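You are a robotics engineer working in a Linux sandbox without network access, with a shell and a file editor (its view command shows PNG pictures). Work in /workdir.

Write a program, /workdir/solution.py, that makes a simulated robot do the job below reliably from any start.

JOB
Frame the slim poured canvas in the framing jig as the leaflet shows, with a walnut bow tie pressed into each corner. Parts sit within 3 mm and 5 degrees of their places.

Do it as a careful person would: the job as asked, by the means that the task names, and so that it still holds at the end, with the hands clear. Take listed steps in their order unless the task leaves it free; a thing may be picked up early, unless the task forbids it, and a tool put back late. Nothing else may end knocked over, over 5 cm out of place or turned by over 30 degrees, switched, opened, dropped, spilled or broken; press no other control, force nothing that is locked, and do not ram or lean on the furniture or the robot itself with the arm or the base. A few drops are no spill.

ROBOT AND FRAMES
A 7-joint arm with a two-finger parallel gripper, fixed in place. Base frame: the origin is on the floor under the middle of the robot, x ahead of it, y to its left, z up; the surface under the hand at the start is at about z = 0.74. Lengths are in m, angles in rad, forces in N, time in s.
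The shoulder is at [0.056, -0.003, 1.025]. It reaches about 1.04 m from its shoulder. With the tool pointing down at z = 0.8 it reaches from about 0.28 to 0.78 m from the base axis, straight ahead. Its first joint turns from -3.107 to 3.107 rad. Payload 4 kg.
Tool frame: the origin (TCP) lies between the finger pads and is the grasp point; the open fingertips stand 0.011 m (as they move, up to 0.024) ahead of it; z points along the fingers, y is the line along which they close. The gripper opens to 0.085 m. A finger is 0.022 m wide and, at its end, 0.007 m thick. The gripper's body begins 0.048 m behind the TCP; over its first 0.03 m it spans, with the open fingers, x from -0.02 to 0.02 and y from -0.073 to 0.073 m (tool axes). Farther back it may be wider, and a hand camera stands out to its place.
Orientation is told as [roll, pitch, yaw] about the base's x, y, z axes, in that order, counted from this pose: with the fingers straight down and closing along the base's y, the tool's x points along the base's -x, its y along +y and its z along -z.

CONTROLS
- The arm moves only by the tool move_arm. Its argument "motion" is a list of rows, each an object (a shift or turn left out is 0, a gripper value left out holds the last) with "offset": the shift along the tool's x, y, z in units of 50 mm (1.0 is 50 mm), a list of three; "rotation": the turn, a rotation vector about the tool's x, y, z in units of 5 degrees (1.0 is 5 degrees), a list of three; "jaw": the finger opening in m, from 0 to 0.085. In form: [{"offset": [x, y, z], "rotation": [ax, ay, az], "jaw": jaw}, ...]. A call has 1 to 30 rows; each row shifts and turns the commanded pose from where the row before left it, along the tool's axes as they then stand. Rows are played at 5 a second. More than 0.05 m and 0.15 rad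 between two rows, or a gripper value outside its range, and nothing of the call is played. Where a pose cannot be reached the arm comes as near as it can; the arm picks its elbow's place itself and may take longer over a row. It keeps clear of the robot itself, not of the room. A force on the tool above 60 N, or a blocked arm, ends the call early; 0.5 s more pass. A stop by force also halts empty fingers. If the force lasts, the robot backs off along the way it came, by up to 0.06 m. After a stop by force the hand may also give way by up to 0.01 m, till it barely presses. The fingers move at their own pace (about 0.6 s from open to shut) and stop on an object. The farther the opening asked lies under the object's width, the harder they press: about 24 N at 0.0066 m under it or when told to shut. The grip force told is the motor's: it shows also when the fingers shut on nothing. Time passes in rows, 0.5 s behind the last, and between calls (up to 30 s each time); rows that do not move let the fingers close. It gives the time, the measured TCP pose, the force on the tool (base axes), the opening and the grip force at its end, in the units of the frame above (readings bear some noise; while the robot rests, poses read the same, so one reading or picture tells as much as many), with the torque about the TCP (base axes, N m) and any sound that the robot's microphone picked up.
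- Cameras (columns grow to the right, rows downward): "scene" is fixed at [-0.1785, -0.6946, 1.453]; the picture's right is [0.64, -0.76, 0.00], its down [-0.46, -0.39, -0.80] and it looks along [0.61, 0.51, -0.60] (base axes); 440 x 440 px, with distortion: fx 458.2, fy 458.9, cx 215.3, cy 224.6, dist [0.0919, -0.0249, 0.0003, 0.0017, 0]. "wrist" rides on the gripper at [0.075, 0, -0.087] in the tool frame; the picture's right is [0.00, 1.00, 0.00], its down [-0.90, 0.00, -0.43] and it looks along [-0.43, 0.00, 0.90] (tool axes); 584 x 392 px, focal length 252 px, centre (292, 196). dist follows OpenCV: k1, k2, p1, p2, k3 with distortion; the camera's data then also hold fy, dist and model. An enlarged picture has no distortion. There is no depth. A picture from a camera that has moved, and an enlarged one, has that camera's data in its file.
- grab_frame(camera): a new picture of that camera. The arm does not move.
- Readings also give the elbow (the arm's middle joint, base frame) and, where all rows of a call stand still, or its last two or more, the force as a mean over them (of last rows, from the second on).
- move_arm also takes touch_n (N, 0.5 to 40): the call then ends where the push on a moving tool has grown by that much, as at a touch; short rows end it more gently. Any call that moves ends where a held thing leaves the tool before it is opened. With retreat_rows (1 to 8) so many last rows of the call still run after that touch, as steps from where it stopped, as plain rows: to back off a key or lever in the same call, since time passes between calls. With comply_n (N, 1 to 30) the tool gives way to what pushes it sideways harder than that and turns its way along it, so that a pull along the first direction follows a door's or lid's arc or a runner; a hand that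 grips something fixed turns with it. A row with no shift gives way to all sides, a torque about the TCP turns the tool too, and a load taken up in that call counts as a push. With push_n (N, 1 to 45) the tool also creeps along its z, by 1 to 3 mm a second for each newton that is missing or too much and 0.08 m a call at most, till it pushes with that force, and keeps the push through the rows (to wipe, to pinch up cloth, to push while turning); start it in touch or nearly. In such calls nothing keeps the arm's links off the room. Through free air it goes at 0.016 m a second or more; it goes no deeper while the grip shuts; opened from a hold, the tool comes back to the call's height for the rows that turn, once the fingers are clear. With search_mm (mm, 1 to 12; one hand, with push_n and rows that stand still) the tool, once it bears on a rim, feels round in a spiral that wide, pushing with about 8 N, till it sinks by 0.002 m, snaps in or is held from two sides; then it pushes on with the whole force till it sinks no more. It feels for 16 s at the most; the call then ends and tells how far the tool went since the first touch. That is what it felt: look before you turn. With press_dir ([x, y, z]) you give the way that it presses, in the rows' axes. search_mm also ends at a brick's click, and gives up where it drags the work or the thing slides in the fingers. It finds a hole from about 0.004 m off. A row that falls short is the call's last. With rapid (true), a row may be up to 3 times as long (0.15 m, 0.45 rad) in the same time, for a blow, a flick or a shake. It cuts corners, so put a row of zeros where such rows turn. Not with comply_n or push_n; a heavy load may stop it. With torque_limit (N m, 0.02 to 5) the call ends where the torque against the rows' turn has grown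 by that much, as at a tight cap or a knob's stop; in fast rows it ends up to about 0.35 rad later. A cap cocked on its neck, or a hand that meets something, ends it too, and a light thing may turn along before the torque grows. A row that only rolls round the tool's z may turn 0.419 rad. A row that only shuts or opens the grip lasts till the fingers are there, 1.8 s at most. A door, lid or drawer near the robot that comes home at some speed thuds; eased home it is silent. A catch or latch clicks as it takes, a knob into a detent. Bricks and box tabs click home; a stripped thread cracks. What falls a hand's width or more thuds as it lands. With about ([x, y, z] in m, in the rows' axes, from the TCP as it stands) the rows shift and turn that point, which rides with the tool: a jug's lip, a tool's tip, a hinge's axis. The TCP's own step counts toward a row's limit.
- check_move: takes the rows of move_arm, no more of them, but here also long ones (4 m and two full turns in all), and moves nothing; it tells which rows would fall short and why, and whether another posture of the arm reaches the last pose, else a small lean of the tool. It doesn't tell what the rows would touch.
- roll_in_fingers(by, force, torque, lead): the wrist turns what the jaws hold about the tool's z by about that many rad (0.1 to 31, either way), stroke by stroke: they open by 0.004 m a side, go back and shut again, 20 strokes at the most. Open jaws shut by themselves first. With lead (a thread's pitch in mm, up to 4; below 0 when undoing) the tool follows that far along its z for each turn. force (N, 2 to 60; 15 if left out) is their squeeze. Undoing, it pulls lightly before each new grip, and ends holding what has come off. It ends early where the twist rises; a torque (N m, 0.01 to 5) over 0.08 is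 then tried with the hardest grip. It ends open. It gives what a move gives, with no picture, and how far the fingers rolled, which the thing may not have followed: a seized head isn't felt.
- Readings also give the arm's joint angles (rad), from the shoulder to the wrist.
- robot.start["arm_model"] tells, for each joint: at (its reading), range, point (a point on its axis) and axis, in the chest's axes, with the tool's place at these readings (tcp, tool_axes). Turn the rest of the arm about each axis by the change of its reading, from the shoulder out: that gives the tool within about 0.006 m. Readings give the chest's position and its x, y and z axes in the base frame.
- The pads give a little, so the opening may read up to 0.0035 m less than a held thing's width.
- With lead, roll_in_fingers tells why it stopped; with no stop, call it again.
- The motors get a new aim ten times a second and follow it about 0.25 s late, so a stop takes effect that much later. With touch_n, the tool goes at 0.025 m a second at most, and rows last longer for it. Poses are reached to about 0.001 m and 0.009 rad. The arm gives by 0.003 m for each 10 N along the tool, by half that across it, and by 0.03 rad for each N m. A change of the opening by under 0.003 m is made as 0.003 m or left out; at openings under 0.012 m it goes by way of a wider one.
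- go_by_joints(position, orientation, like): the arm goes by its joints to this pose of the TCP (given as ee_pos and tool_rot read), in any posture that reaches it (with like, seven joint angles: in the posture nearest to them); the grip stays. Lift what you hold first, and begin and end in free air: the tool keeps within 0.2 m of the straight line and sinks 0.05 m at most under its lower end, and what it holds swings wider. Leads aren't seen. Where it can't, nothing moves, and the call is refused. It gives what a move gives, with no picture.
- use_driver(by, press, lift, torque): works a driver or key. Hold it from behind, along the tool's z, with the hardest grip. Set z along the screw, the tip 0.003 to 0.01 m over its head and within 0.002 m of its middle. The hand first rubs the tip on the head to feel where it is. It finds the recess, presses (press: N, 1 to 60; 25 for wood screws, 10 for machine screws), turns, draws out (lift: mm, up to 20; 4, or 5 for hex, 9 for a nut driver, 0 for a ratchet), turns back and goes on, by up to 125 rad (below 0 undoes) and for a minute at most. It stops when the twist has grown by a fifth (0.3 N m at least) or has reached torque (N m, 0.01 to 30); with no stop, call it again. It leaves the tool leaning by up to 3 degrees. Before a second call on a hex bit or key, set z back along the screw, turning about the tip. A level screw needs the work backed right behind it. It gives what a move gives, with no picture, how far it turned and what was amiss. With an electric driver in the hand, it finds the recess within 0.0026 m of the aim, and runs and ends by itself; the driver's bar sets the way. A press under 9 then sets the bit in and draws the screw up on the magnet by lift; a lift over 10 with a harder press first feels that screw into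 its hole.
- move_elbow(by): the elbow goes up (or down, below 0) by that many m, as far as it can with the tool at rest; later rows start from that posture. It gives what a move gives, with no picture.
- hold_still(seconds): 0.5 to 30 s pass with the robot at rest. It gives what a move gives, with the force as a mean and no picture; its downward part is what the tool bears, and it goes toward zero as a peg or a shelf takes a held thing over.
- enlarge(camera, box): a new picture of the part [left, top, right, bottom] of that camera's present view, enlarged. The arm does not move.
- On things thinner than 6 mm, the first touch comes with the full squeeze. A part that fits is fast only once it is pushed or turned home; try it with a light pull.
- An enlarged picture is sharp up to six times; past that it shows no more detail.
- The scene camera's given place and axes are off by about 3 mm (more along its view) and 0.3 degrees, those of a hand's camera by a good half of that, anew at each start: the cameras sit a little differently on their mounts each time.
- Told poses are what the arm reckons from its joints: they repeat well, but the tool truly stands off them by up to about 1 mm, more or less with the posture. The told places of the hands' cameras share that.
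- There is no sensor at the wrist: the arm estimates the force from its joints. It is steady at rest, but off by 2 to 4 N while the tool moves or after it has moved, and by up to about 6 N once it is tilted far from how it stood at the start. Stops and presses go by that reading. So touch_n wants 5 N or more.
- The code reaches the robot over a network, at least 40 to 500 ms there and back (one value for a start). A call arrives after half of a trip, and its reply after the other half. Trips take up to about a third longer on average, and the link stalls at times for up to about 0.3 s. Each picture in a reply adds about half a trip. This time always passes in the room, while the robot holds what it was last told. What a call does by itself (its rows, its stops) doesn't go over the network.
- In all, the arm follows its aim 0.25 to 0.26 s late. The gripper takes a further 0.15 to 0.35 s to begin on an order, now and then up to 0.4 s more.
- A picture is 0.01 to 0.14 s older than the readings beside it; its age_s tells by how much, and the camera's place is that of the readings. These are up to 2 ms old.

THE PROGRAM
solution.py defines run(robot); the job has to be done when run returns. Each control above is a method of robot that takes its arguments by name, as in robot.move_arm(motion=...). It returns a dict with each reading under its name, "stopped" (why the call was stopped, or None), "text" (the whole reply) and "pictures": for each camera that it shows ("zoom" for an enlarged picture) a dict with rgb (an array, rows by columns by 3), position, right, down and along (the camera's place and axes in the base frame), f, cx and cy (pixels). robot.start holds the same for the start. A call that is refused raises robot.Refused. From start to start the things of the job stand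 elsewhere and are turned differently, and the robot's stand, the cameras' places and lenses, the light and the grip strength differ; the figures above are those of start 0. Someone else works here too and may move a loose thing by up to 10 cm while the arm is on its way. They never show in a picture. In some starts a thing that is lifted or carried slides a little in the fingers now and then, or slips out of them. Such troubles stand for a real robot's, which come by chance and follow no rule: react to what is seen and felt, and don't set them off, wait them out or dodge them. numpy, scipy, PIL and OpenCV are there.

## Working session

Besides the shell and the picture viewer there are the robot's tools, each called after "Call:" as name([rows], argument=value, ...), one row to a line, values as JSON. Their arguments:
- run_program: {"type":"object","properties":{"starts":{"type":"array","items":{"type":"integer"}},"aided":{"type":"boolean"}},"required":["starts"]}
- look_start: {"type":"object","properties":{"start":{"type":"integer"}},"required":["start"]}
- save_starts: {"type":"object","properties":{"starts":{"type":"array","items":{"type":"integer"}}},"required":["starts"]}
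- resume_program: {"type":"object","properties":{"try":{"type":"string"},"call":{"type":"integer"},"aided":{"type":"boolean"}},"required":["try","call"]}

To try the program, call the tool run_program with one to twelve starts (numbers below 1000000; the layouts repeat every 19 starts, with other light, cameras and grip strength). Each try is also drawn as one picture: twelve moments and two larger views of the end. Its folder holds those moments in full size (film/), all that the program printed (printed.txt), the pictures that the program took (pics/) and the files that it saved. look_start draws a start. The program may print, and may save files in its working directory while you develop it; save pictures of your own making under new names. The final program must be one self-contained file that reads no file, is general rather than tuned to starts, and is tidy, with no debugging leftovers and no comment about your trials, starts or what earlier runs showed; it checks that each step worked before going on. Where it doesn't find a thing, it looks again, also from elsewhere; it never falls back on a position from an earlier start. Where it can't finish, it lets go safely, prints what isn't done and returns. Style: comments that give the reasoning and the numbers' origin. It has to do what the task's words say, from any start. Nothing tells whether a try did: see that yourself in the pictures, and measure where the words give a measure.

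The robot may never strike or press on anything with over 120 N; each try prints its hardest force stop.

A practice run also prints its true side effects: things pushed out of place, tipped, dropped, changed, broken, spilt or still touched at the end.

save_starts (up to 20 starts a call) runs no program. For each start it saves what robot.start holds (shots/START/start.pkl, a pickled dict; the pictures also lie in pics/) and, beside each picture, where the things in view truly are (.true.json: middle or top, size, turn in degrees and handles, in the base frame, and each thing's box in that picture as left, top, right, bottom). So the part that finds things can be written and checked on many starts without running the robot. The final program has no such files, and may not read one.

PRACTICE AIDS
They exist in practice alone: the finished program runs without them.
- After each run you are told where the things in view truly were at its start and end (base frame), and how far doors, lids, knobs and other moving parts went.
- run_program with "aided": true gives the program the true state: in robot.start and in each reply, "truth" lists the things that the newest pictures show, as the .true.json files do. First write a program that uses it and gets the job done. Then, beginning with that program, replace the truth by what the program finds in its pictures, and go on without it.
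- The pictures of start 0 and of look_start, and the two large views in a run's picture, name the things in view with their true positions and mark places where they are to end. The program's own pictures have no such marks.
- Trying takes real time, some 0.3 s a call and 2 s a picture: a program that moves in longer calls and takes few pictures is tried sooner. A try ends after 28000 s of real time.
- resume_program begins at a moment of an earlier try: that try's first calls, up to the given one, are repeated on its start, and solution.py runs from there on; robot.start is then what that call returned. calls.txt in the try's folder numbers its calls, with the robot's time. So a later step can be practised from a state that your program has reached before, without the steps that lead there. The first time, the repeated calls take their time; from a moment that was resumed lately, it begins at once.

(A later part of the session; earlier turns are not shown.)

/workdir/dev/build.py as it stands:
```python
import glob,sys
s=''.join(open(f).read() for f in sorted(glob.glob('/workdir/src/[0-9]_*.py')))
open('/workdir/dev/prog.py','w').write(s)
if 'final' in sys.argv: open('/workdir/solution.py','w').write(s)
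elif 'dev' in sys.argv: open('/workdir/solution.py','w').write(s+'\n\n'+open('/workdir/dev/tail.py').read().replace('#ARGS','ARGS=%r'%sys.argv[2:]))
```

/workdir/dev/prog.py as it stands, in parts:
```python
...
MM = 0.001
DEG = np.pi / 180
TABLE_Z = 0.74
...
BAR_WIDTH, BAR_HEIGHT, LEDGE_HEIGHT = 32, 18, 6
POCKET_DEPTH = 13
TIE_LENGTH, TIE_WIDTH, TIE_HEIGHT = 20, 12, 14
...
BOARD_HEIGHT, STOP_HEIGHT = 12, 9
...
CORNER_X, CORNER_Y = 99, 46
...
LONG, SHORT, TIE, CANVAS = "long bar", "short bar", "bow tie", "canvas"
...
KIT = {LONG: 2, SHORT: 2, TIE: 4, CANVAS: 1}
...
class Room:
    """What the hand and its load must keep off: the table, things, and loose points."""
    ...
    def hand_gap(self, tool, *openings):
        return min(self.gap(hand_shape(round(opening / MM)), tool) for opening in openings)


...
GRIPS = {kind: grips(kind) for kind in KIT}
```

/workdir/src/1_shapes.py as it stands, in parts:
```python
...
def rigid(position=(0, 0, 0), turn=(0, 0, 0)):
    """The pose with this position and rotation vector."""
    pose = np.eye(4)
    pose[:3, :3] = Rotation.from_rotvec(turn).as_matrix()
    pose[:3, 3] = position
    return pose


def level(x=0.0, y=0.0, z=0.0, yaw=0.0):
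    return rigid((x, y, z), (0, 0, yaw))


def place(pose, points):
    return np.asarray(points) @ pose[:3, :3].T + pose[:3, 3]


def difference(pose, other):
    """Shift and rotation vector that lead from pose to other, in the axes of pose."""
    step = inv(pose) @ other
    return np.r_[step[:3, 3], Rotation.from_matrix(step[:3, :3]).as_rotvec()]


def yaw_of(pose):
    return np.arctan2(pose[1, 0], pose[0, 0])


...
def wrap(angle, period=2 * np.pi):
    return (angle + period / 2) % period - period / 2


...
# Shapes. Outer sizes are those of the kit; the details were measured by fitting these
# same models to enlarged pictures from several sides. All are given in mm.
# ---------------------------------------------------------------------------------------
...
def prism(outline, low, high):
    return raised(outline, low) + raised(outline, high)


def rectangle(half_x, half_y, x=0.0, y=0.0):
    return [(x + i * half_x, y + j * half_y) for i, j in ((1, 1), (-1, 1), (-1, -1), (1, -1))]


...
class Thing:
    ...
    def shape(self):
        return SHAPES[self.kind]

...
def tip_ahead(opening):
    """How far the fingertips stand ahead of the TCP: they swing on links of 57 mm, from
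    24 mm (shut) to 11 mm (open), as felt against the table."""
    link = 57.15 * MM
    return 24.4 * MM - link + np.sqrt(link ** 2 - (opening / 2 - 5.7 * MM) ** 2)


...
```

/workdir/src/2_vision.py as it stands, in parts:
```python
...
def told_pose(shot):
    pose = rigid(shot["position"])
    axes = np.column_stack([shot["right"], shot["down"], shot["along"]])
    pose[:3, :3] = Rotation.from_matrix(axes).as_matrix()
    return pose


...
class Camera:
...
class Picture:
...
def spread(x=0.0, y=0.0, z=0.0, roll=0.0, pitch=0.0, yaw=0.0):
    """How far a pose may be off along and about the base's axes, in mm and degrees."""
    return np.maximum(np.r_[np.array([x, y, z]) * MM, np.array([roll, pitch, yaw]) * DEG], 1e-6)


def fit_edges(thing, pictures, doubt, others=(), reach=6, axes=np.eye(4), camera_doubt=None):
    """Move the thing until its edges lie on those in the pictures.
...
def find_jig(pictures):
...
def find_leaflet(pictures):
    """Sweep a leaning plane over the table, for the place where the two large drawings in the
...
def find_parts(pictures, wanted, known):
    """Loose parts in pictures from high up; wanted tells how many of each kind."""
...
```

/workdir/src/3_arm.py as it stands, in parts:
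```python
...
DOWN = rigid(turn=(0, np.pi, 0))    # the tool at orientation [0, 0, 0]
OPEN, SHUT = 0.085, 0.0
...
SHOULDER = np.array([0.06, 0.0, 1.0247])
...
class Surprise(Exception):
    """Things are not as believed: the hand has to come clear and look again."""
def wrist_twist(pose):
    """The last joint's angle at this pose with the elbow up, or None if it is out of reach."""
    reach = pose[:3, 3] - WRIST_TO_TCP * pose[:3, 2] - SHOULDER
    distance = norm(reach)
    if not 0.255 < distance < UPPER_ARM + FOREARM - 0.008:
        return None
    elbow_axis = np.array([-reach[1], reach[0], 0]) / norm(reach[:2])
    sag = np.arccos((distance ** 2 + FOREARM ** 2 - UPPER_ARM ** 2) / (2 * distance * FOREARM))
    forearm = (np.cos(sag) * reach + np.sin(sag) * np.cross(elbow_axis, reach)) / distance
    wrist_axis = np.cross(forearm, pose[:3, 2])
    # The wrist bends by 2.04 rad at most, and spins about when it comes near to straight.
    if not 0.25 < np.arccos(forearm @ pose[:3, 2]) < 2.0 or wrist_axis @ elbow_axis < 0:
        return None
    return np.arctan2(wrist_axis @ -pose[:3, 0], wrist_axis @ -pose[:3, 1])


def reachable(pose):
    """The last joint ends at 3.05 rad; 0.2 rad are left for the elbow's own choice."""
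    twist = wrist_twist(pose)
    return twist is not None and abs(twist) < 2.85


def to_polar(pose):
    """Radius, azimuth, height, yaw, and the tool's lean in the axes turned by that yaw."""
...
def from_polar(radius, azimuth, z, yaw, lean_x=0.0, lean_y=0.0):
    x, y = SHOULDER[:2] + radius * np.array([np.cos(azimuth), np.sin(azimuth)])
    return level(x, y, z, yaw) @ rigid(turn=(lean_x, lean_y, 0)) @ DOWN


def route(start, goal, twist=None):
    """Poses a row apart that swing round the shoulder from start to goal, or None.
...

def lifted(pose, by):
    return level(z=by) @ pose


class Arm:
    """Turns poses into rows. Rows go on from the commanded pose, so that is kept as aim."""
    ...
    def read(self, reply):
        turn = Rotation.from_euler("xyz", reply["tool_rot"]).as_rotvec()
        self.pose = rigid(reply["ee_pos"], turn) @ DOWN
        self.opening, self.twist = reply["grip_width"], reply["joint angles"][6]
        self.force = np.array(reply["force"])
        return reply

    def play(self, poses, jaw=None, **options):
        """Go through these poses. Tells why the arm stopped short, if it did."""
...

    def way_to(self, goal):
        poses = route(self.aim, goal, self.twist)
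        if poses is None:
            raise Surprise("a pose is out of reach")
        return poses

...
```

```bash
cd /workdir && sed -i 's/return np.arctan2(wrist_axis @ -pose\[:3, 0\], wrist_axis @ -pose\[:3, 1\])/return np.arctan2(wrist_axis @ pose[:3, 0], wrist_axis @ -pose[:3, 1])/' src/3_arm.py && python - <<'E'
s=open('/workdir/src/3_arm.py').read()
a=s.index('    def way_to'); 
s=s[:a]+'''    def way_through(self, *goals):
        poses = route_through([self.aim, *goals], self.twist)
        if poses is None:
            raise Surprise("a pose is out of reach")
        return poses

    def follow(self, poses, jaw=None, **options):
        """Go through free air. The last row stands still, for the arm to settle."""
        why = self.play(poses + poses[-1:], jaw, **options)
        if why:
            raise Surprise(f"the arm stopped: {why}")

    def go(self, *goals, jaw=None):
        self.follow(self.way_through(*goals), jaw)

    def feel(self, *goals, newtons=6):
        """Go slowly through these poses, until something is touched. 6 N is the lightest
        touch that stands out from the error of the force reading."""
        return self.play(self.way_through(*goals), touch_n=newtons)

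    def set_jaw(self, jaw):
        self.play([self.aim], jaw)
'''
s=s.replace('''def lifted(pose, by):''','''def route_through(poses, twist=None):
    legs = [route(start, goal, twist if start is poses[0] else None)
            for start, goal in zip(poses, poses[1:])]
    return None if None in legs else sum(legs, [])


def lifted(pose, by):''')
open('/workdir/src/3_arm.py','w').write(s)
E
cat > src/5_job.py <<'E'


# ---------------------------------------------------------------------------------------
# The job
# ---------------------------------------------------------------------------------------

CORNERS = list(itertools.product((1, -1), repeat=2))
# The parts' places in the jig's frame, in the leaflet's order.
PLACES = {
    LONG: [level(0, -CORNER_Y * MM), level(0, CORNER_Y * MM, yaw=np.pi)],
    SHORT: [level(CORNER_X * MM, yaw=np.pi / 2), level(-CORNER_X * MM, yaw=-np.pi / 2)],
    TIE: [level(i * CORNER_X * MM, j * CORNER_Y * MM, (BAR_HEIGHT - POCKET_DEPTH) * MM,
                -i * j * np.pi / 4) for i, j in CORNERS],
    CANVAS: [level(z=LEDGE_HEIGHT * MM)]}
SURVEY_Z = 1.08     # the fingertips pass 6 cm over the leaflet
HOVER = 55 * MM     # a part that is lifted so far passes 17 mm over the finished frame


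def note(*a):
    pass


class Job:
    def __init__(self, robot):
        self.robot, self.arm = robot, Arm(robot)
        mount = inv(self.arm.pose) @ told_pose(robot.start["pictures"]["wrist"])
        self.camera = Camera(mount, np.eye(4), None)
        self.jig = self.leaflet = None
        self.loose, self.clutter = [], np.zeros((0, 3))
        self.fitted = {}    # (kind, number of the place): the part in it
        self.held = None    # a Thing whose pose is in the tool frame

    # ----- Looking -----

    def look(self, points=None):
        """A picture; with points, the part of it that shows them, enlarged up to six times."""
        if points is None:
            reply = self.arm.read(self.robot.grab_frame(camera="wrist"))
            return Picture(reply["pictures"]["wrist"], self.camera, self.arm.opening)
        whole = self.robot.start["pictures"]["wrist"]
        size = np.array(whole["rgb"].shape[1::-1])
        seen = place(inv(self.arm.pose @ self.camera.mount @ self.camera.error), points)
        pixels = np.clip(whole["f"] * seen[:, :2] / seen[:, 2:] + size / 2, 0, size)
        box = np.ceil(size * np.clip(((np.ptp(pixels, axis=0) + 16) / size).max(), 1 / 6, 1))
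        corner = np.clip(np.round((pixels.min(0) + pixels.max(0) - box) / 2), 0, size - box)
        reply = self.robot.enlarge(camera="wrist", box=[int(n) for n in (*corner, *corner + box)])
        return Picture(reply["pictures"]["zoom"], self.camera, self.arm.opening)

    def things(self, but=None):
        everything = [self.jig, self.leaflet, *self.fitted.values(), *self.loose]
        return [thing for thing in everything if thing is not None and thing is not but]

    def room(self, but=None):
        return Room(self.things(but), self.clutter)

    def sweep(self):
        """Pictures from an arc over the whole reach, the camera looking along the arc."""
        arm = self.arm
        here = to_polar(arm.aim)
        side = 1 if arm.twist > 0 else -1
        # The camera looks back under the hand, so the arc is set off against that way.
        azimuths = (np.arange(-60, 61, 15) + 12 * side) * DEG
        if here[1] > 0:
            azimuths = azimuths[::-1]
        arm.go(from_polar(min(here[0], 0.5), here[1], SURVEY_Z, here[3]), jaw=OPEN)
        pictures = []
        for azimuth in azimuths:
            arm.go(from_polar(0.5, azimuth, SURVEY_Z, azimuth + np.pi + side * np.pi / 2))
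            if not pictures:
                arm.read(self.robot.move_elbow(by=0.3))
            pictures.append(self.look())
        return pictures

    def calibrate(self):
        """Fit the camera's mounting error, from the jig as seen with the hand turned three ways."""
        x, y = self.jig.pose[:2, 3] - SHOULDER[:2]
        radius, azimuth = np.hypot(x, y), np.arctan2(y, x)
        pictures = []
        for twist in np.sign(self.arm.twist) * np.array([90, 0, -90]) * DEG:
            self.travel(from_polar(radius, azimuth, TABLE_Z + 0.18, azimuth + np.pi + twist))
            pictures.append(self.look())
        fit = fit_edges(self.jig, pictures, spread(5, 5, yaw=2), self.things(self.jig), reach=8,
                        camera_doubt=spread(3, 3, 3, 0.3, 0.3, 0.3))
        note("calib", fit.support, difference(np.eye(4), self.camera.error) * 1e3, fit.pose[:2, 3], yaw_of(fit.pose) / DEG)
        self.jig.pose = fit.pose

    def survey(self):
        pictures = self.sweep()
        if self.jig is None:
            # Most of what lies ahead of the fingers is bare table.
            self.camera.grey = np.median(
                [picture.rgb[:220:4, 150:430:4] for picture in pictures], axis=(0, 1, 2))
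            self.leaflet, self.jig = find_leaflet(pictures), find_jig(pictures)
            if self.jig is None:
                raise Surprise("the jig was not found")
            self.calibrate()
        self.loose = []
        wanted = {kind: len(self.open_places(kind)) for kind in KIT}
        self.loose = find_parts(pictures, wanted, self.things())

    # ----- Moving -----

    def travel(self, goal, jaw=None):
        """Go to the goal by the first of some ever wider detours that has room."""
        arm, room = self.arm, self.room()
        jaw = arm.jaw if jaw is None else jaw
        openings = (arm.opening,) if self.held else (arm.opening, jaw)

        def gap(pose):
            load = room.gap(self.held.shape, pose @ self.held.pose) if self.held else room.AMPLE
            return min(load, room.hand_gap(pose, *openings))

        needed = min(10 * MM, gap(arm.aim), gap(goal)) - 1 * MM
        for radius, z in ((1, 0), (0.62, 0), (0.5, 0), (0.62, 0.88), (0.42, 0.88), (0.5, SURVEY_Z)):
            stops = []
            for pose in (arm.aim, goal):
                polar = to_polar(pose)
                if polar[0] > radius or polar[2] < z:
                    stops.append(from_polar(min(polar[0], radius), polar[1], max(polar[2], z),
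                                            *polar[3:4 if self.held is None else 6]))
            poses = route_through([arm.aim, *stops, goal], arm.twist)
            if poses and all(gap(pose) > needed for pose in poses):
                return arm.follow(poses, jaw)
        raise Surprise("there is no free way for the hand")

    # ----- Planning -----

    def open_places(self, kind):
        return [i for i in range(KIT[kind]) if (kind, i) not in self.fitted]

    def plan(self, kind):
        options = []
        for part in [part for part in self.loose if part.kind == kind]:
            room = self.room(but=part)
            for grip in [grip for grip in GRIPS[kind] if grip.fine]:
                tool = part.pose @ grip.tool
                if not (reachable(tool) and reachable(lifted(tool, HOVER))):
                    continue
                gap = room.hand_gap(tool, grip.width + 14 * MM, grip.width)
                for i in self.open_places(kind):
                    for turn in (0, np.pi) if kind == TIE else (0,):
                        seat = PLACES[kind][i] @ level(yaw=turn)
                        there = self.jig.pose @ seat @ grip.tool
                        if gap > 1.5 * MM and reachable(there):
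                            cost = grip.cost + max(0, 6 - gap / MM) / 2 + abs(wrist_twist(there)) / 10
                            options.append((cost, part, grip, i, seat))
        return min(options, key=lambda option: option[0])[1:]

    # ----- Handling -----

    def pick(self, part, grip):
        arm = self.arm
        self.travel(lifted(part.pose @ grip.tool, HOVER), jaw=OPEN)
        picture = self.look(place(part.pose, part.shape.corners))
        fit = fit_edges(part, [picture], spread(4, 4, yaw=8), self.things(part),
                        reach=16 if part.kind == TIE else 8)
        note("look", part.kind, fit.support, fit.seen, difference(part.pose, fit.pose)[[0, 1, 5]] * (1e3, 1e3, 57.3))
        if fit.support < 0.5:
            raise Surprise(f"the {part.kind} is not where it was")
        part.pose = fit.pose
        tool = part.pose @ grip.tool
        arm.go(lifted(tool, 25 * MM), jaw=grip.width + 14 * MM)
        if arm.feel(tool) and arm.pose[2, 3] > tool[2, 3] + 2 * MM:
            raise Surprise("the fingers met something")
        arm.set_jaw(SHUT)
        note("grip", arm.opening * 1e3, difference(tool, arm.pose) * 1e3)
        if not -4 * MM < arm.opening - grip.width < 1.5 * MM:
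            raise Surprise(f"the fingers missed the {part.kind}")
        self.loose.remove(part)
        self.held = Thing(part.kind, inv(arm.pose) @ part.pose)
        arm.go(lifted(arm.aim, HOVER))

    def measure_held(self, picture, others):
        held = Thing(self.held.kind, picture.tool @ self.held.pose)
        fit = fit_edges(held, [picture], spread(3, 0.7, 0.5, 0.7, 2, 1), others,
                        reach=16 if held.kind == TIE else 6, axes=picture.tool)
        note("held", fit.support, fit.seen, difference(held.pose, fit.pose) * np.repeat([1e3, 57.3], 3))
        self.held.pose = inv(picture.tool) @ fit.pose
        return Thing(held.kind, fit.pose)

    def let_go(self):
        arm = self.arm
        arm.set_jaw(min(arm.opening + 12 * MM, OPEN))
        self.held = None

    def lay(self, seat):
        arm, kind = self.arm, self.held.kind
        target = self.jig.pose @ seat
        self.travel(lifted(target, HOVER - BOARD_HEIGHT * MM) @ inv(self.held.pose))
        arm.go(lifted(target, 24 * MM) @ inv(self.held.pose))
        picture = self.look()
        held = self.measure_held(picture, [])
        jig = fit_edges(self.jig, [picture], spread(1.5, 1.5, yaw=0.3), self.things(self.jig) + [held], reach=4)
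        note("jig", jig.support, jig.seen, difference(self.jig.pose, jig.pose)[[0, 1, 5]] * (1e3, 1e3, 57.3))
        target = jig.pose @ seat
        out = 2 if kind == SHORT else 0
        way = [target @ level(y=-y * MM, z=z * MM) @ inv(self.held.pose)
               for y, z in ((out, 22), (out, 11), (0, 8), (0, -4))]
        arm.go(way[0])
        why = arm.feel(*way[1:])
        note("laid", why, difference(target, arm.pose @ self.held.pose) * np.repeat([1e3, 57.3], 3), arm.force)
        self.let_go()
        arm.go(lifted(arm.aim, HOVER))
        arm.set_jaw(OPEN)
        part = Thing(kind, target)
        fit = fit_edges(part, [self.look()], spread(2, 2, 2, 2, 2, 1), self.things(), reach=6)
        note("check", fit.support, fit.seen, difference(target, fit.pose) * np.repeat([1e3, 57.3], 3))
        return part

    def pocket(self, picture, seat, held):
        target = self.jig.pose @ seat
        bars = sorted((part for part in self.fitted.values() if part.kind in (LONG, SHORT)),
                      key=lambda bar: norm(bar.middle - target[:3, 3]))[:2]
        halves = []
        for bar in bars:
            fit = fit_edges(bar, [picture], spread(1.5, 1.5, yaw=0.3), self.things(bar) + [held], reach=11)
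            halves.append(difference(target, fit.pose @ inv(bar.pose) @ target))
            note(" half", bar.kind, fit.support, fit.seen, halves[-1][[0, 1, 5]] * (1e3, 1e3, 57.3))
        mean = np.mean(halves, axis=0)
        return target @ rigid(mean[:3], mean[3:])

    def insert(self, seat):
        arm = self.arm
        target = self.jig.pose @ seat
        rim = POCKET_DEPTH * MM
        self.travel(lifted(target, rim + 25 * MM) @ inv(self.held.pose))
        for attempt in range(4):
            arm.go(lifted(target, rim + 14 * MM) @ inv(self.held.pose))
            picture = self.look(np.vstack([place(arm.pose @ self.held.pose, self.held.shape.corners),
                                           place(target, prism(rectangle(0.02, 0.012), rim, rim))]))
            held = self.measure_held(picture, [])
            target = self.pocket(picture, seat, held)
            above = lifted(target, rim + 2 * MM) @ inv(self.held.pose)
            arm.go(above)
            for _ in range(3):
                off = difference(lifted(target, rim), arm.pose @ self.held.pose)
                note("  above", off * np.repeat([1e3, 57.3], 3))
                if norm(off[:2]) < 0.2 * MM:
                    break
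                arm.go(level(*-(target[:2, :2] @ off[:2])) @ arm.aim)
            why = arm.feel(lifted(arm.aim, -9 * MM), newtons=12)
            off = difference(lifted(target, rim), arm.pose @ self.held.pose)
            note("  in", why, off * np.repeat([1e3, 57.3], 3), arm.force)
            self.look(place(target, prism(rectangle(0.02, 0.012), rim, rim + 0.01)))
            if off[2] < -2 * MM:
                break
        self.let_go()
        arm.go(lifted(arm.aim, 20 * MM))
        self.look(place(target, prism(rectangle(0.02, 0.012), rim, rim + 0.01)))
        arm.set_jaw(SHUT)
        top = lifted(target, TIE_HEIGHT * MM + tip_ahead(SHUT)) @ DOWN
        if abs(wrap(to_polar(top)[3] - to_polar(arm.aim)[3] - np.pi / 2)) < 1:
            top = top @ level(yaw=np.pi / 2)
        else:
            top = top @ level(yaw=-np.pi / 2)
        for newtons in (6, 15, 25, 40):
            why = arm.feel(lifted(top, -15 * MM), newtons=newtons)
            note("  press", newtons, why, difference(top, arm.pose)[:3] * 1e3, arm.force)
        arm.go(lifted(top, 25 * MM))
        arm.set_jaw(OPEN)
        part = Thing(TIE, target)
        picture = self.look(place(target, prism(rectangle(0.02, 0.012), rim, rim + 0.01)))
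        fit = fit_edges(part, [picture], spread(0.2, 0.2, 3, 0, 0, 1), self.things(), reach=11)
        note("check", fit.support, fit.seen, difference(target, fit.pose) * np.repeat([1e3, 57.3], 3))
        arm.go(lifted(top, 45 * MM))
        return part

    def run(self):
        self.survey()
        for kind in PLACES:
            while self.open_places(kind):
                part, grip, i, seat = self.plan(kind)
                self.pick(part, grip)
                self.fitted[kind, i] = self.insert(seat) if kind == TIE else self.lay(seat)
        self.arm.go(lifted(self.arm.aim, 0.15))


def run(robot):
    Job(robot).run()
E
cat > dev/tail.py <<'E'
# ---- development only: record calls, replay a recorded prefix ----
#ARGS
import pickle as _pk, time as _time, traceback as _tb, os as _os
_lines=[]
def _fmt(a):
    if isinstance(a,np.ndarray): return '['+' '.join('%.2f'%v if abs(v)>=1 or True else '%.3f'%v for v in a.ravel())+']'
    if isinstance(a,(float,np.floating)): return '%.2f'%a
    return str(a)[:110]
def note(*a): _lines.append('%d '%len(_REC.log)+' '.join(map(_fmt,a)))
def _pack(r):
    r=dict(r)
    if r.get('pictures'): r['pictures']={k:{**p,'rgb':cv2.imencode('.png',np.asarray(p['rgb']))[1]} for k,p in r['pictures'].items()}
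    return r
def _unpack(r):
    r=dict(r)
    if r.get('pictures'): r['pictures']={k:{**p,'rgb':cv2.imdecode(p['rgb'],1)} for k,p in r['pictures'].items()}
    return r
class _Rec:
    def __init__(s,robot,old=None,upto=0):
        s.r=robot; s.log=[]; s.old=old; s.upto=upto
        s.start=_unpack(old['start']) if old else robot.start
        s.Refused=robot.Refused if robot else KeyError
    def __getattr__(s,name):
        def call(**k):
            n=len(s.log)
            if n<s.upto:
                assert s.old['log'][n][0]==name,(n,name,s.old['log'][n][0])
                s.log.append(s.old['log'][n]); return _unpack(s.old['log'][n][2])
            if s.r is None: raise SystemExit
            r=getattr(s.r,name)(**k); s.log.append((name,k,_pack(r))); return r
        return call
_run=run
def run(robot,old=None,upto=0):
    global _REC
    if len(ARGS)>2 and old is None: old=_pk.load(open(ARGS[1],'rb')); upto=int(ARGS[2])
    _REC=_Rec(robot,old,upto); t=_time.process_time()
    try: _run(_REC)
    except SystemExit: pass
    except BaseException: _lines.append(_tb.format_exc()); print(_tb.format_exc()[-700:])
    if robot:
        _pk.dump({'start':_pack(_REC.start),'log':_REC.log},open('log.pkl','wb'))
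        open('notes.txt','w').write('\n'.join(_lines)+'\n')
        print('calls',len(_REC.log),'cpu',round(_time.process_time()-t))
E
python dev/build.py dev
```

```text
(no output)
```

Call:
run_program(starts=[0])

```text
start 0: the program ran to its end; ended at 5 s after 4 calls; force stops 0; side effects: none; picture: runs/009_start0/film.png
truly, at the start (base frame, m): long frame bar middle [0.417, 0.209, 0.749], turned -39.0 degrees; short frame bar middle [0.346, -0.338, 0.749], turned -150.0 degrees; long frame bar middle [0.564, 0.214, 0.749], turned -89.0 degrees; short frame bar middle [0.35, -0.171, 0.749], turned 121.0 degrees; walnut bow tie middle [0.359, -0.551, 0.747], turned 46.0 degrees; walnut bow tie middle [0.483, -0.378, 0.747], turned -106.0 degrees; walnut bow tie middle [0.434, -0.508, 0.747], turned 2.0 degrees; walnut bow tie middle [0.524, -0.459, 0.747], turned 69.0 degrees; slim poured canvas middle [0.662, 0.223, 0.75], turned -111.0 degrees
truly, at the end (base frame, m): long frame bar middle [0.417, 0.209, 0.749], turned -39.0 degrees; short frame bar middle [0.346, -0.338, 0.749], turned -150.0 degrees; long frame bar middle [0.564, 0.214, 0.749], turned -89.0 degrees; short frame bar middle [0.35, -0.171, 0.749], turned 121.0 degrees; walnut bow tie middle [0.359, -0.551, 0.747], turned 46.0 degrees; walnut bow tie middle [0.483, -0.378, 0.747], turned -106.0 degrees; walnut bow tie middle [0.434, -0.508, 0.747], turned 2.0 degrees; walnut bow tie middle [0.524, -0.459, 0.747], turned 69.0 degrees; slim poured canvas middle [0.662, 0.223, 0.75], turned -111.0 degrees
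e "solution.py", line 1161, in run
    try: _run(_REC)
         ~~~~^^^^^^
  File "solution.py", line 1122, in run
    Job(robot).run()
    ~~~~~~~~~~~~~~^^
  File "solution.py", line 1112, in run
    self.survey()
    ~~~~~~~~~~~^^
  File "solution.py", line 931, in survey
    pictures = self.sweep()
  File "solution.py", line 914, in sweep
    pictures.append(self.look())
                    ~~~~~~~~~^^
  File "solution.py", line 881, in look
    reply = self.arm.read(self.robot.grab_frame(camera="wrist"))
  File "solution.py", line 699, in read
    turn = Rotation.from_euler("xyz", reply["tool_rot"]).as_rotvec()
                                      ~~~~~^^^^^^^^^^^^
KeyError: 'tool_rot'

calls 4 cpu 0
```

```bash
cd /workdir && sed -i 's/reply = self.arm.read(self.robot.grab_frame(camera="wrist"))/reply = self.robot.grab_frame(camera="wrist")/' src/5_job.py && grep -n 'grab_frame' src/5_job.py && python dev/build.py dev
python - <<'E'
import pickle
L=pickle.load(open('runs/009_start0/log.pkl','rb'))['log']
for n,k,r in L: print(n,r.get('joint angles'),r['text'][:200].replace('\n',' | '))
E
```

```text
38:            reply = self.robot.grab_frame(camera="wrist")
move_arm [-0.881, 0.258, 0.012, 1.445, -0.003, 1.436, -2.248] time_s: 1.1 | ee_pos: [0.325, -0.3253, 1.0802] | tool_rot: [0.0, 0.0, 0.0] | force: [-0.2, 0.0, -0.7] | wrist_torque: [-0.01, -0.14, 0.08] | grip_width: 0.0853 | grip_force: 0.1 | joint angles: [-0.881, 0.258, 0.01
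move_arm [-1.218, 0.456, 0.077, 1.155, -0.038, 1.531, -1.538] time_s: 3.4 | ee_pos: [0.2143, -0.4755, 1.0805] | tool_rot: [0.0, -0.005, 0.314] | force: [0.6, 1.8, 0.7] | wrist_torque: [-0.2, -0.05, 0.15] | grip_width: 0.0853 | grip_force: 0.1 | joint angles: [-1.218, 0.456, 0
move_elbow [-1.216, 0.456, 0.077, 1.157, -0.038, 1.531, -1.539] time_s: 4.5 | ee_pos: [0.2147, -0.4752, 1.0806] | tool_rot: [-0.002, -0.004, 0.314] | force: [0.7, 1.8, 0.5] | wrist_torque: [-0.19, -0.04, 0.12] | grip_width: 0.0853 | grip_force: 0.0 | joint angles: [-1.216, 0.45
grab_frame None taken
```

Call:
run_program(starts=[0])

```text
start 0: the program ran to its end; ended at 148 s after 78 calls; force stops 0; side effects: none; picture: runs/010_start0/film.png
truly, at the start (base frame, m): long frame bar middle [0.417, 0.209, 0.749], turned -39.0 degrees; short frame bar middle [0.346, -0.338, 0.749], turned -150.0 degrees; long frame bar middle [0.564, 0.214, 0.749], turned -89.0 degrees; short frame bar middle [0.35, -0.171, 0.749], turned 121.0 degrees; walnut bow tie middle [0.359, -0.551, 0.747], turned 46.0 degrees; walnut bow tie middle [0.483, -0.378, 0.747], turned -106.0 degrees; walnut bow tie middle [0.434, -0.508, 0.747], turned 2.0 degrees; walnut bow tie middle [0.524, -0.459, 0.747], turned 69.0 degrees; slim poured canvas middle [0.662, 0.223, 0.75], turned -111.0 degrees
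truly, at the end (base frame, m): long frame bar middle [0.585, -0.131, 0.761], turned 90.0 degrees; short frame bar middle [0.546, -0.037, 0.761], turned -180.0 degrees; long frame bar middle [0.505, -0.13, 0.761], turned -90.0 degrees; short frame bar middle [0.397, -0.243, 0.749], turned 121.0 degrees; walnut bow tie middle [0.359, -0.551, 0.747], turned 46.0 degrees; walnut bow tie middle [0.483, -0.378, 0.747], turned -106.0 degrees; walnut bow tie middle [0.434, -0.508, 0.747], turned 2.0 degrees; walnut bow tie middle [0.524, -0.459, 0.747], turned 69.0 degrees; slim poured canvas middle [0.662, 0.223, 0.75], turned -111.0 degrees; frame leaflet middle [0.798, -0.251, 0.873], turned -91.0 degrees
Traceback (most recent call last):
  File "solution.py", line 1161, in run
    try: _run(_REC)
         ~~~~^^^^^^
  File "solution.py", line 1122, in run
    Job(robot).run()
    ~~~~~~~~~~~~~~^^
  File "solution.py", line 1116, in run
    self.pick(part, grip)
    ~~~~~~~~~^^^^^^^^^^^^
  File "solution.py", line 1011, in pick
    raise Surprise(f"the fingers missed the {part.kind}")
<run_path>.Surprise: the fingers missed the short bar

calls 78 cpu 13
```

```bash
cd /workdir && cat runs/010_start0/notes.txt | head -40; ls runs/010_start0/pics | tr '\n' ' '
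```

```text
26 calib 0.95 [-0.13 0.58 2.72 -0.94 0.72 0.69] [0.55 -0.13] 89.97
28 look long bar 1.00 296 [0.36 0.54 -0.09]
31 grip 32.00 [-0.18 0.12 0.96 -2.00 0.00 -1.87]
35 held 1.00 196 [-0.12 0.16 0.40 0.14 -0.25 0.14]
35 jig 0.92 465 [-0.23 -0.28 0.05]
37 laid stopped in row 3: the force on the tool changed by as much as was asked; the commanded pose now lies on the ro [-0.48 0.42 0.78 -0.03 -0.08 0.02] [-0.80 0.30 0.90]
41 check 1.00 251 [0.17 0.47 1.64 -0.08 -0.26 -0.04]
44 look long bar 1.00 316 [0.39 -0.14 -0.01]
47 grip 32.00 [0.49 -0.07 0.36 -2.00 -3.00 0.61]
52 held 1.00 195 [0.13 -0.50 0.55 -0.11 0.19 -0.02]
52 jig 0.97 408 [-0.14 -0.75 -0.05]
54 laid stopped in row 3: the force on the tool changed by as much as was asked; the commanded pose now lies on the ro [0.34 -0.15 0.67 -0.06 0.36 0.23] [-1.30 1.10 1.40]
58 check 1.00 251 [-0.08 -0.05 1.53 0.24 0.21 0.09]
60 look short bar 1.00 328 [0.35 0.61 -0.23]
63 grip 32.00 [0.46 0.53 0.36 -4.00 2.01 -4.93]
67 held 0.96 160 [-0.26 0.19 0.28 -0.00 0.07 0.06]
67 jig 0.95 448 [-0.11 -0.20 -0.06]
69 laid stopped in row 3: the force on the tool changed by as much as was asked; the commanded pose now lies on the ro [-0.48 -0.05 0.58 0.17 0.02 0.30] [-0.20 -0.10 1.20]
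73 check 0.94 131 [-0.86 0.23 1.42 0.55 -0.23 0.31]
75 look short bar 0.98 328 [-0.73 0.30 -0.02]
78 grip 0.00 [0.10 0.45 -0.54 -4.00 -2.00 -0.96]
Traceback (most recent call last):
  File "solution.py", line 1161, in run
    try: _run(_REC)
         ~~~~^^^^^^
  File "solution.py", line 1122, in run
    Job(robot).run()
    ~~~~~~~~~~~~~~^^
  File "solution.py", line 1116, in run
    self.pick(part, grip)
    ~~~~~~~~~^^^^^^^^^^^^
  File "solution.py", line 1011, in pick
    raise Surprise(f"the fingers missed the {part.kind}")
<run_path>.Surprise: the fingers missed the short bar

000_scene.json 000_scene.png 000_wrist.json 000_wrist.png 004_wrist.json 004_wrist.png 007_wrist.json 007_wrist.png 009_wrist.json 009_wrist.png 011_wrist.json 011_wrist.png 014_wrist.json 014_wrist.png 016_wrist.json 016_wrist.png 019_wrist.json 019_wrist.png 021_wrist.json 021_wrist.png 023_wrist.json 023_wrist.png 027_wrist.json 027_wrist.png 029_wrist.json 029_wrist.png 032_wrist.json 032_wrist.png 035_zoom.json 035_zoom.png 044_wrist.json 044_wrist.png 051_wrist.json 051_wrist.png 055_zoom.json 055_zoom.png 065_wrist.json 065_wrist.png 072_wrist.json 072_wrist.png 075_zoom.json 075_zoom.png 083_wrist.json 083_wrist.png 091_wrist.json 091_wrist.png 093_zoom.json 093_zoom.png 
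```

View /workdir/runs/010_start0/film.png

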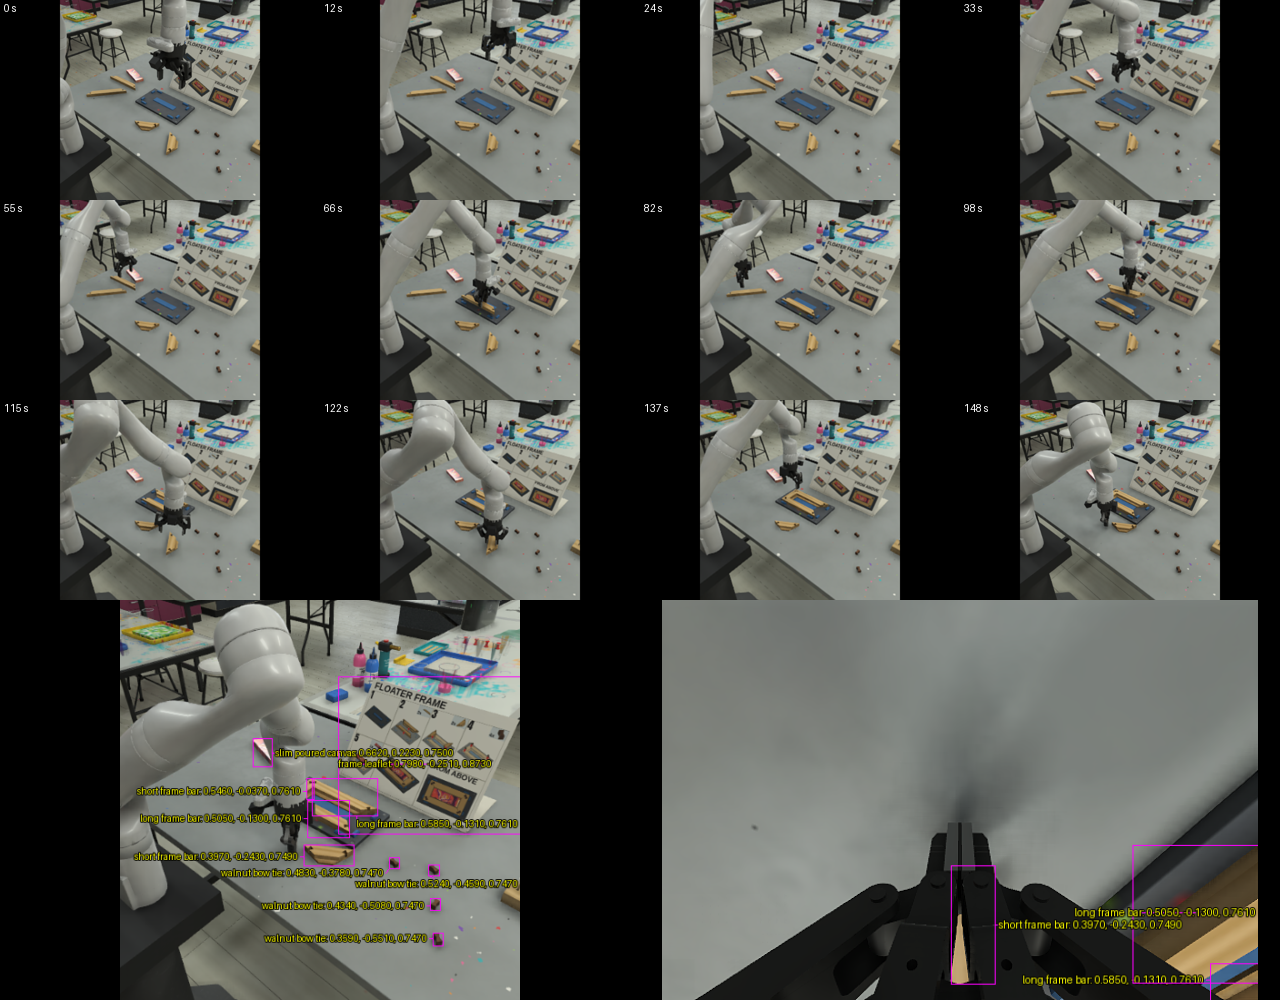

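```bash
cd /workdir && python - <<'E'
s=open('src/5_job.py').read()
a=s.index('    def run(self):'); b=s.index('def run(robot)')
s=s[:a]+'''    def run(self):
        self.survey()
        troubles = 0
        for kind in PLACES:
            while self.open_places(kind):
                try:
                    part, grip, i, seat = self.plan(kind)
                    self.pick(part, grip)
                    self.fitted[kind, i] = self.insert(seat) if kind == TIE else self.lay(seat)
                except Surprise as surprise:
                    note("SURPRISE", surprise)
                    troubles += 1
                    if troubles > 4:
                        raise
                    self.let_go()
                    self.arm.go(lifted(self.arm.aim, HOVER))
                    self.survey()
        self.arm.go(lifted(self.arm.aim, 0.15))


'''+s[b:]
open('src/5_job.py','w').write(s)
E
python dev/build.py dev
```

```text
(no output)
```

Call:
run_program(starts=[0])

```text
start 0: the program ran to its end; ended at 494 s after 313 calls; force stops 0; side effects: none; picture: runs/011_start0/film.png
truly, at the start (base frame, m): long frame bar middle [0.417, 0.209, 0.749], turned -39.0 degrees; short frame bar middle [0.346, -0.338, 0.749], turned -150.0 degrees; long frame bar middle [0.564, 0.214, 0.749], turned -89.0 degrees; short frame bar middle [0.35, -0.171, 0.749], turned 121.0 degrees; walnut bow tie middle [0.359, -0.551, 0.747], turned 46.0 degrees; walnut bow tie middle [0.483, -0.378, 0.747], turned -106.0 degrees; walnut bow tie middle [0.434, -0.508, 0.747], turned 2.0 degrees; walnut bow tie middle [0.524, -0.459, 0.747], turned 69.0 degrees; slim poured canvas middle [0.662, 0.223, 0.75], turned -111.0 degrees
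truly, at the end (base frame, m): long frame bar middle [0.585, -0.13, 0.761], turned 90.0 degrees; short frame bar middle [0.546, -0.037, 0.761], turned -180.0 degrees; long frame bar middle [0.505, -0.131, 0.761], turned -90.0 degrees; short frame bar middle [0.545, -0.223, 0.761], turned 0.0 degrees; walnut bow tie middle [0.594, -0.231, 0.779], turned -135.0 degrees; walnut bow tie middle [0.5, -0.032, 0.765], turned 45.0 degrees; walnut bow tie middle [0.502, -0.032, 0.779], turned 44.0 degrees; slim poured canvas middle [0.662, 0.223, 0.75], turned -111.0 degrees; frame leaflet middle [0.798, -0.251, 0.873], turned -91.0 degrees
Traceback (most recent call last):
  File "solution.py", line 1171, in run
    try: _run(_REC)
         ~~~~^^^^^^
  File "solution.py", line 1132, in run
    Job(robot).run()
    ~~~~~~~~~~~~~~^^
  File "solution.py", line 1117, in run
    part, grip, i, seat = self.plan(kind)
                          ~~~~~~~~~^^^^^^
  File "solution.py", line 990, in plan
    return min(options, key=lambda option: option[0])[1:]
           ~~~^^^^^^^^^^^^^^^^^^^^^^^^^^^^^^^^^^^^^^^
ValueError: min() iterable argument is empty

calls 313 cpu 32
```

```bash
cd /workdir && sed 's/stopped in row \([0-9]*\): the force on the tool changed.*on the ro/touch\1/' runs/011_start0/notes.txt | sed -n '20,150p' | cut -c1-150
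```

```text
94 laid touch3 [0.75 -0.51 0.33 -0.07 -0.04 0.03] [-1.10 -0.20 1.70]
98 check 0.90 140 [0.35 -0.05 1.49 0.73 0.53 0.02]
100 look short bar 0.99 330 [-0.67 0.24 -0.03]
103 grip 32.00 [1.34 -0.04 0.36 -2.00 -2.00 2.46]
107 held 0.95 160 [0.25 0.03 0.23 -0.19 0.07 -0.11]
107 jig 0.88 468 [-0.45 0.08 0.13]
109 laid touch3 [-0.90 0.71 6.23 -0.42 -0.04 0.00] [0.10 -0.80 0.40]
113 check 0.98 134 [0.15 0.07 0.85 0.84 -0.86 -0.09]
115 look bow tie 0.84 335 [-0.52 0.36 0.17]
118 grip 20.20 [-0.68 -0.17 -0.36 -0.00 2.00 1.64]
122 held 0.65 262 [0.24 0.60 -0.51 0.44 0.01 -0.08]
122  half short bar 0.54 198 [0.03 0.12 0.66]
122  half long bar 0.91 196 [-0.30 0.57 -0.14]
123   above [-0.01 1.87 1.99 -0.02 0.12 -0.24]
124   above [-0.44 -0.93 2.19 0.04 0.12 -0.24]
125   above [-0.01 0.03 2.29 -0.02 0.12 -0.24]
126   in it fell short [0.12 -0.52 -1.01 -0.36 0.01 0.16] [-4.30 1.90 10.40]
128 SURPRISE the arm stopped: it fell short
152 look bow tie 0.86 332 [0.15 0.72 -0.50]
155 grip 20.20 [-0.39 -0.54 -0.06 2.00 -2.00 -4.25]
159 held 0.63 259 [0.64 0.47 -0.32 0.34 0.15 0.10]
159  half short bar 0.85 240 [-0.29 -0.30 -0.21]
159  half long bar 0.75 193 [-0.00 0.06 -0.08]
160   above [0.09 1.40 1.38 -0.06 0.15 0.40]
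161   above [-0.12 -0.08 1.58 -0.06 0.15 0.40]
162   in touch1 [0.02 -0.65 1.38 -0.06 0.15 0.40] [0.00 0.40 0.00]
165 held 0.69 245 [-0.04 0.84 -0.74 1.04 0.26 0.27]
165  half short bar 0.88 248 [-0.03 0.27 0.05]
165  half long bar 0.78 191 [0.10 0.30 0.03]
166   above [-0.24 1.87 2.24 0.06 0.12 0.09]
167   above [-0.67 0.03 2.24 0.06 0.12 0.09]
168   above [0.32 -0.39 2.24 0.06 0.12 0.09]
170   in touch1 [0.74 -0.67 0.64 0.06 0.12 0.09] [-1.50 -0.60 0.40]
173 held 0.82 245 [0.00 0.71 -0.73 0.39 0.09 -0.03]
173  half short bar 0.92 195 [0.01 0.05 -0.00]
173  half long bar 0.76 195 [0.15 0.11 0.02]
174   above [-0.06 1.21 2.60 -0.18 -0.30 -0.01]
175   above [-0.27 0.43 1.90 -0.06 -0.19 -0.01]
176   above [-0.27 0.25 2.10 -0.12 -0.19 -0.01]
178   in touch1 [1.07 -1.41 -0.20 -0.06 -0.30 0.16] [0.50 -0.20 2.50]
181 held 0.77 252 [0.02 0.43 -0.31 0.39 -0.07 -0.42]
181  half short bar 0.94 174 [-0.11 0.14 -0.01]
181  half long bar 0.76 195 [0.02 0.24 0.05]
182   above [0.30 1.58 1.68 -0.07 -0.14 0.19]
183   above [-0.91 -0.12 2.28 -0.07 -0.26 0.19]
184   above [0.15 -0.33 1.98 -0.07 -0.26 0.19]
186   in touch1 [0.36 -0.40 -0.92 -0.07 -0.26 0.19] [-0.20 -0.60 1.70]
192   press 6 touch2 [-0.25 0.11 -14.98] [-0.10 0.10 0.70]
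193   press 15 touch1 [0.25 0.04 -14.98] [-0.40 0.30 1.20]
194   press 25 touch1 [0.32 -0.32 -15.08] [-0.60 0.60 1.70]
195   press 40 touch1 [0.89 -0.18 -14.98] [-1.20 0.90 4.00]
198 check 0.28 257 [-0.35 -0.15 0.32 0.00 -0.00 0.29]
201 look bow tie 0.85 338 [-0.88 -0.03 1.40]
204 grip 20.20 [-0.38 0.36 1.34 -7.01 -3.99 -4.27]
208 held 0.66 247 [-0.42 1.13 -0.65 0.60 -0.01 0.21]
208  half short bar 0.89 158 [-0.34 0.82 0.16]
208  half long bar 0.79 121 [0.53 0.76 -0.16]
209   above [-1.55 2.27 2.65 0.48 0.22 0.32]
210   above [0.29 0.15 2.05 0.48 0.22 0.32]
211   above [0.29 0.15 2.25 0.48 0.22 0.32]
213   in touch1 [0.22 -0.91 -0.95 0.48 0.22 0.32] [-1.00 -0.10 0.50]
216 held 0.86 240 [0.04 0.53 -0.76 -0.52 -0.31 -0.11]
216  half short bar 0.74 156 [-0.53 0.91 0.15]
216  half long bar 0.72 158 [0.39 0.83 -0.08]
217   above [-1.07 2.02 1.61 0.48 -0.09 0.12]
218   above [-0.43 -0.32 1.81 0.48 -0.09 0.12]
219   above [-0.36 -0.24 1.81 0.48 -0.09 0.12]
221   in None [1.02 0.48 -1.90 0.25 -0.03 0.18] [-2.40 0.00 11.00]
224 held 0.65 258 [-0.04 0.37 -0.41 -0.34 0.53 -0.21]
224  half short bar 0.76 154 [-0.25 0.62 0.04]
224  half long bar 0.73 161 [0.65 0.50 -0.26]
225   above [-1.67 2.07 1.91 0.55 -0.07 0.17]
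226   above [0.81 -0.11 1.81 0.55 -0.07 0.17]
227   above [-0.32 -0.46 2.21 0.43 -0.07 0.17]
229   in None [-0.25 1.09 -7.09 0.55 -0.07 0.17] [-0.90 0.90 -0.70]
235   press 6 touch2 [-0.18 0.41 -0.98] [-0.10 -1.40 0.80]
236   press 15 touch1 [-0.32 0.27 -0.98] [0.20 -0.20 1.30]
237   press 25 touch1 [-0.60 0.41 -0.88] [-1.40 -0.50 3.10]
238   press 40 it fell short [-0.53 0.34 0.02] [-7.90 0.50 33.20]
239 SURPRISE the arm stopped: it fell short
264 look bow tie 0.89 333 [-0.17 0.32 -1.28]
267 grip 20.20 [-2.04 1.61 -2.36 -5.00 -0.01 2.28]
271 held 0.72 275 [-1.66 0.77 -0.90 1.17 0.18 -0.02]
271  half short bar 0.79 141 [-0.39 -0.24 0.43]
271  half long bar 0.85 95 [0.16 -0.61 0.05]
272   above [-0.57 -0.23 2.54 -0.09 0.30 -0.30]
273   above [-0.57 -0.23 2.54 -0.09 0.30 -0.30]
274   above [0.28 -0.09 2.44 -0.09 0.30 -0.30]
276   in touch1 [0.77 -0.73 0.84 -0.09 0.30 -0.30] [-0.70 -0.80 2.40]
279 held 0.77 270 [-0.03 0.58 -0.57 0.59 -0.06 -0.24]
279  half short bar 0.80 149 [-0.20 -0.15 0.28]
279  half long bar 0.80 146 [0.38 -0.51 -0.05]
280   above [-0.81 -0.21 1.29 -0.01 0.24 -0.42]
281   above [0.46 -0.21 1.59 -0.01 0.24 -0.42]
282   above [0.39 -0.28 1.59 -0.01 0.24 -0.42]
284   in touch1 [-0.04 0.07 0.09 -0.01 0.12 -0.48] [-0.50 0.20 1.60]
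287 held 0.84 281 [-0.02 0.29 0.27 1.35 0.15 -0.20]
287  half short bar 0.69 146 [-0.49 -0.24 0.47]
287  half long bar 0.79 144 [0.11 -0.56 -0.06]
288   above [-0.39 0.02 1.50 -0.04 0.38 -0.43]
289   above [-0.39 -0.12 1.70 -0.04 0.38 -0.43]
290   above [-0.39 -0.12 1.60 -0.04 0.38 -0.43]
292   in touch1 [1.30 -0.41 -0.00 -0.04 0.38 -0.43] [-0.90 0.10 1.50]
295 held 0.86 273 [-0.10 0.21 0.65 2.08 0.60 0.31]
295  half short bar 0.81 147 [-0.44 -0.18 0.10]
295  half long bar 0.79 143 [0.11 -0.58 -0.23]
296   above [-1.10 0.06 1.46 -0.19 0.35 -0.45]
297   above [0.00 -0.29 1.46 -0.19 0.29 -0.44]
298   above [0.00 -0.29 1.56 -0.19 0.29 -0.44]
300   in touch1 [0.71 -0.72 0.36 -0.19 0.29 -0.44] [-0.40 -0.50 0.80]
306   press 6 touch1 [-1.54 0.05 -14.88] [-0.80 0.80 -0.30]
307   press 15 touch1 [-1.54 -0.23 -14.68] [-1.40 0.40 2.70]
308   press 25 touch1 [-0.98 -1.51 -14.48] [-0.70 1.40 4.00]
309   press 40 touch1 [0.51 -3.56 -14.28] [-2.40 -0.20 5.70]
312 check 0.40 210 [-0.12 -0.07 -0.76 0.00 -0.00 0.36]
Traceback (most recent call last):
  File "solution.py", line 1171, in run
    try: _run(_REC)
         ~~~~^^^^^^
  File "solution.py", line 1132, in run
    Job(robot).run()
    ~~~~~~~~~~~~~~^^
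  File "solution.py", line 1117, in run
    part, grip, i, seat = self.plan(kind)
                          ~~~~~~~~~^^^^^^
  File "solution.py", line 990, in plan
    return min(options, key=lambda option: option[0])[1:]
           ~~~^^^^^^^^^^^^^^^^^^^^^^^^^^^^^^^^^^^^^^^
ValueError: min() iterable argument is empty
```

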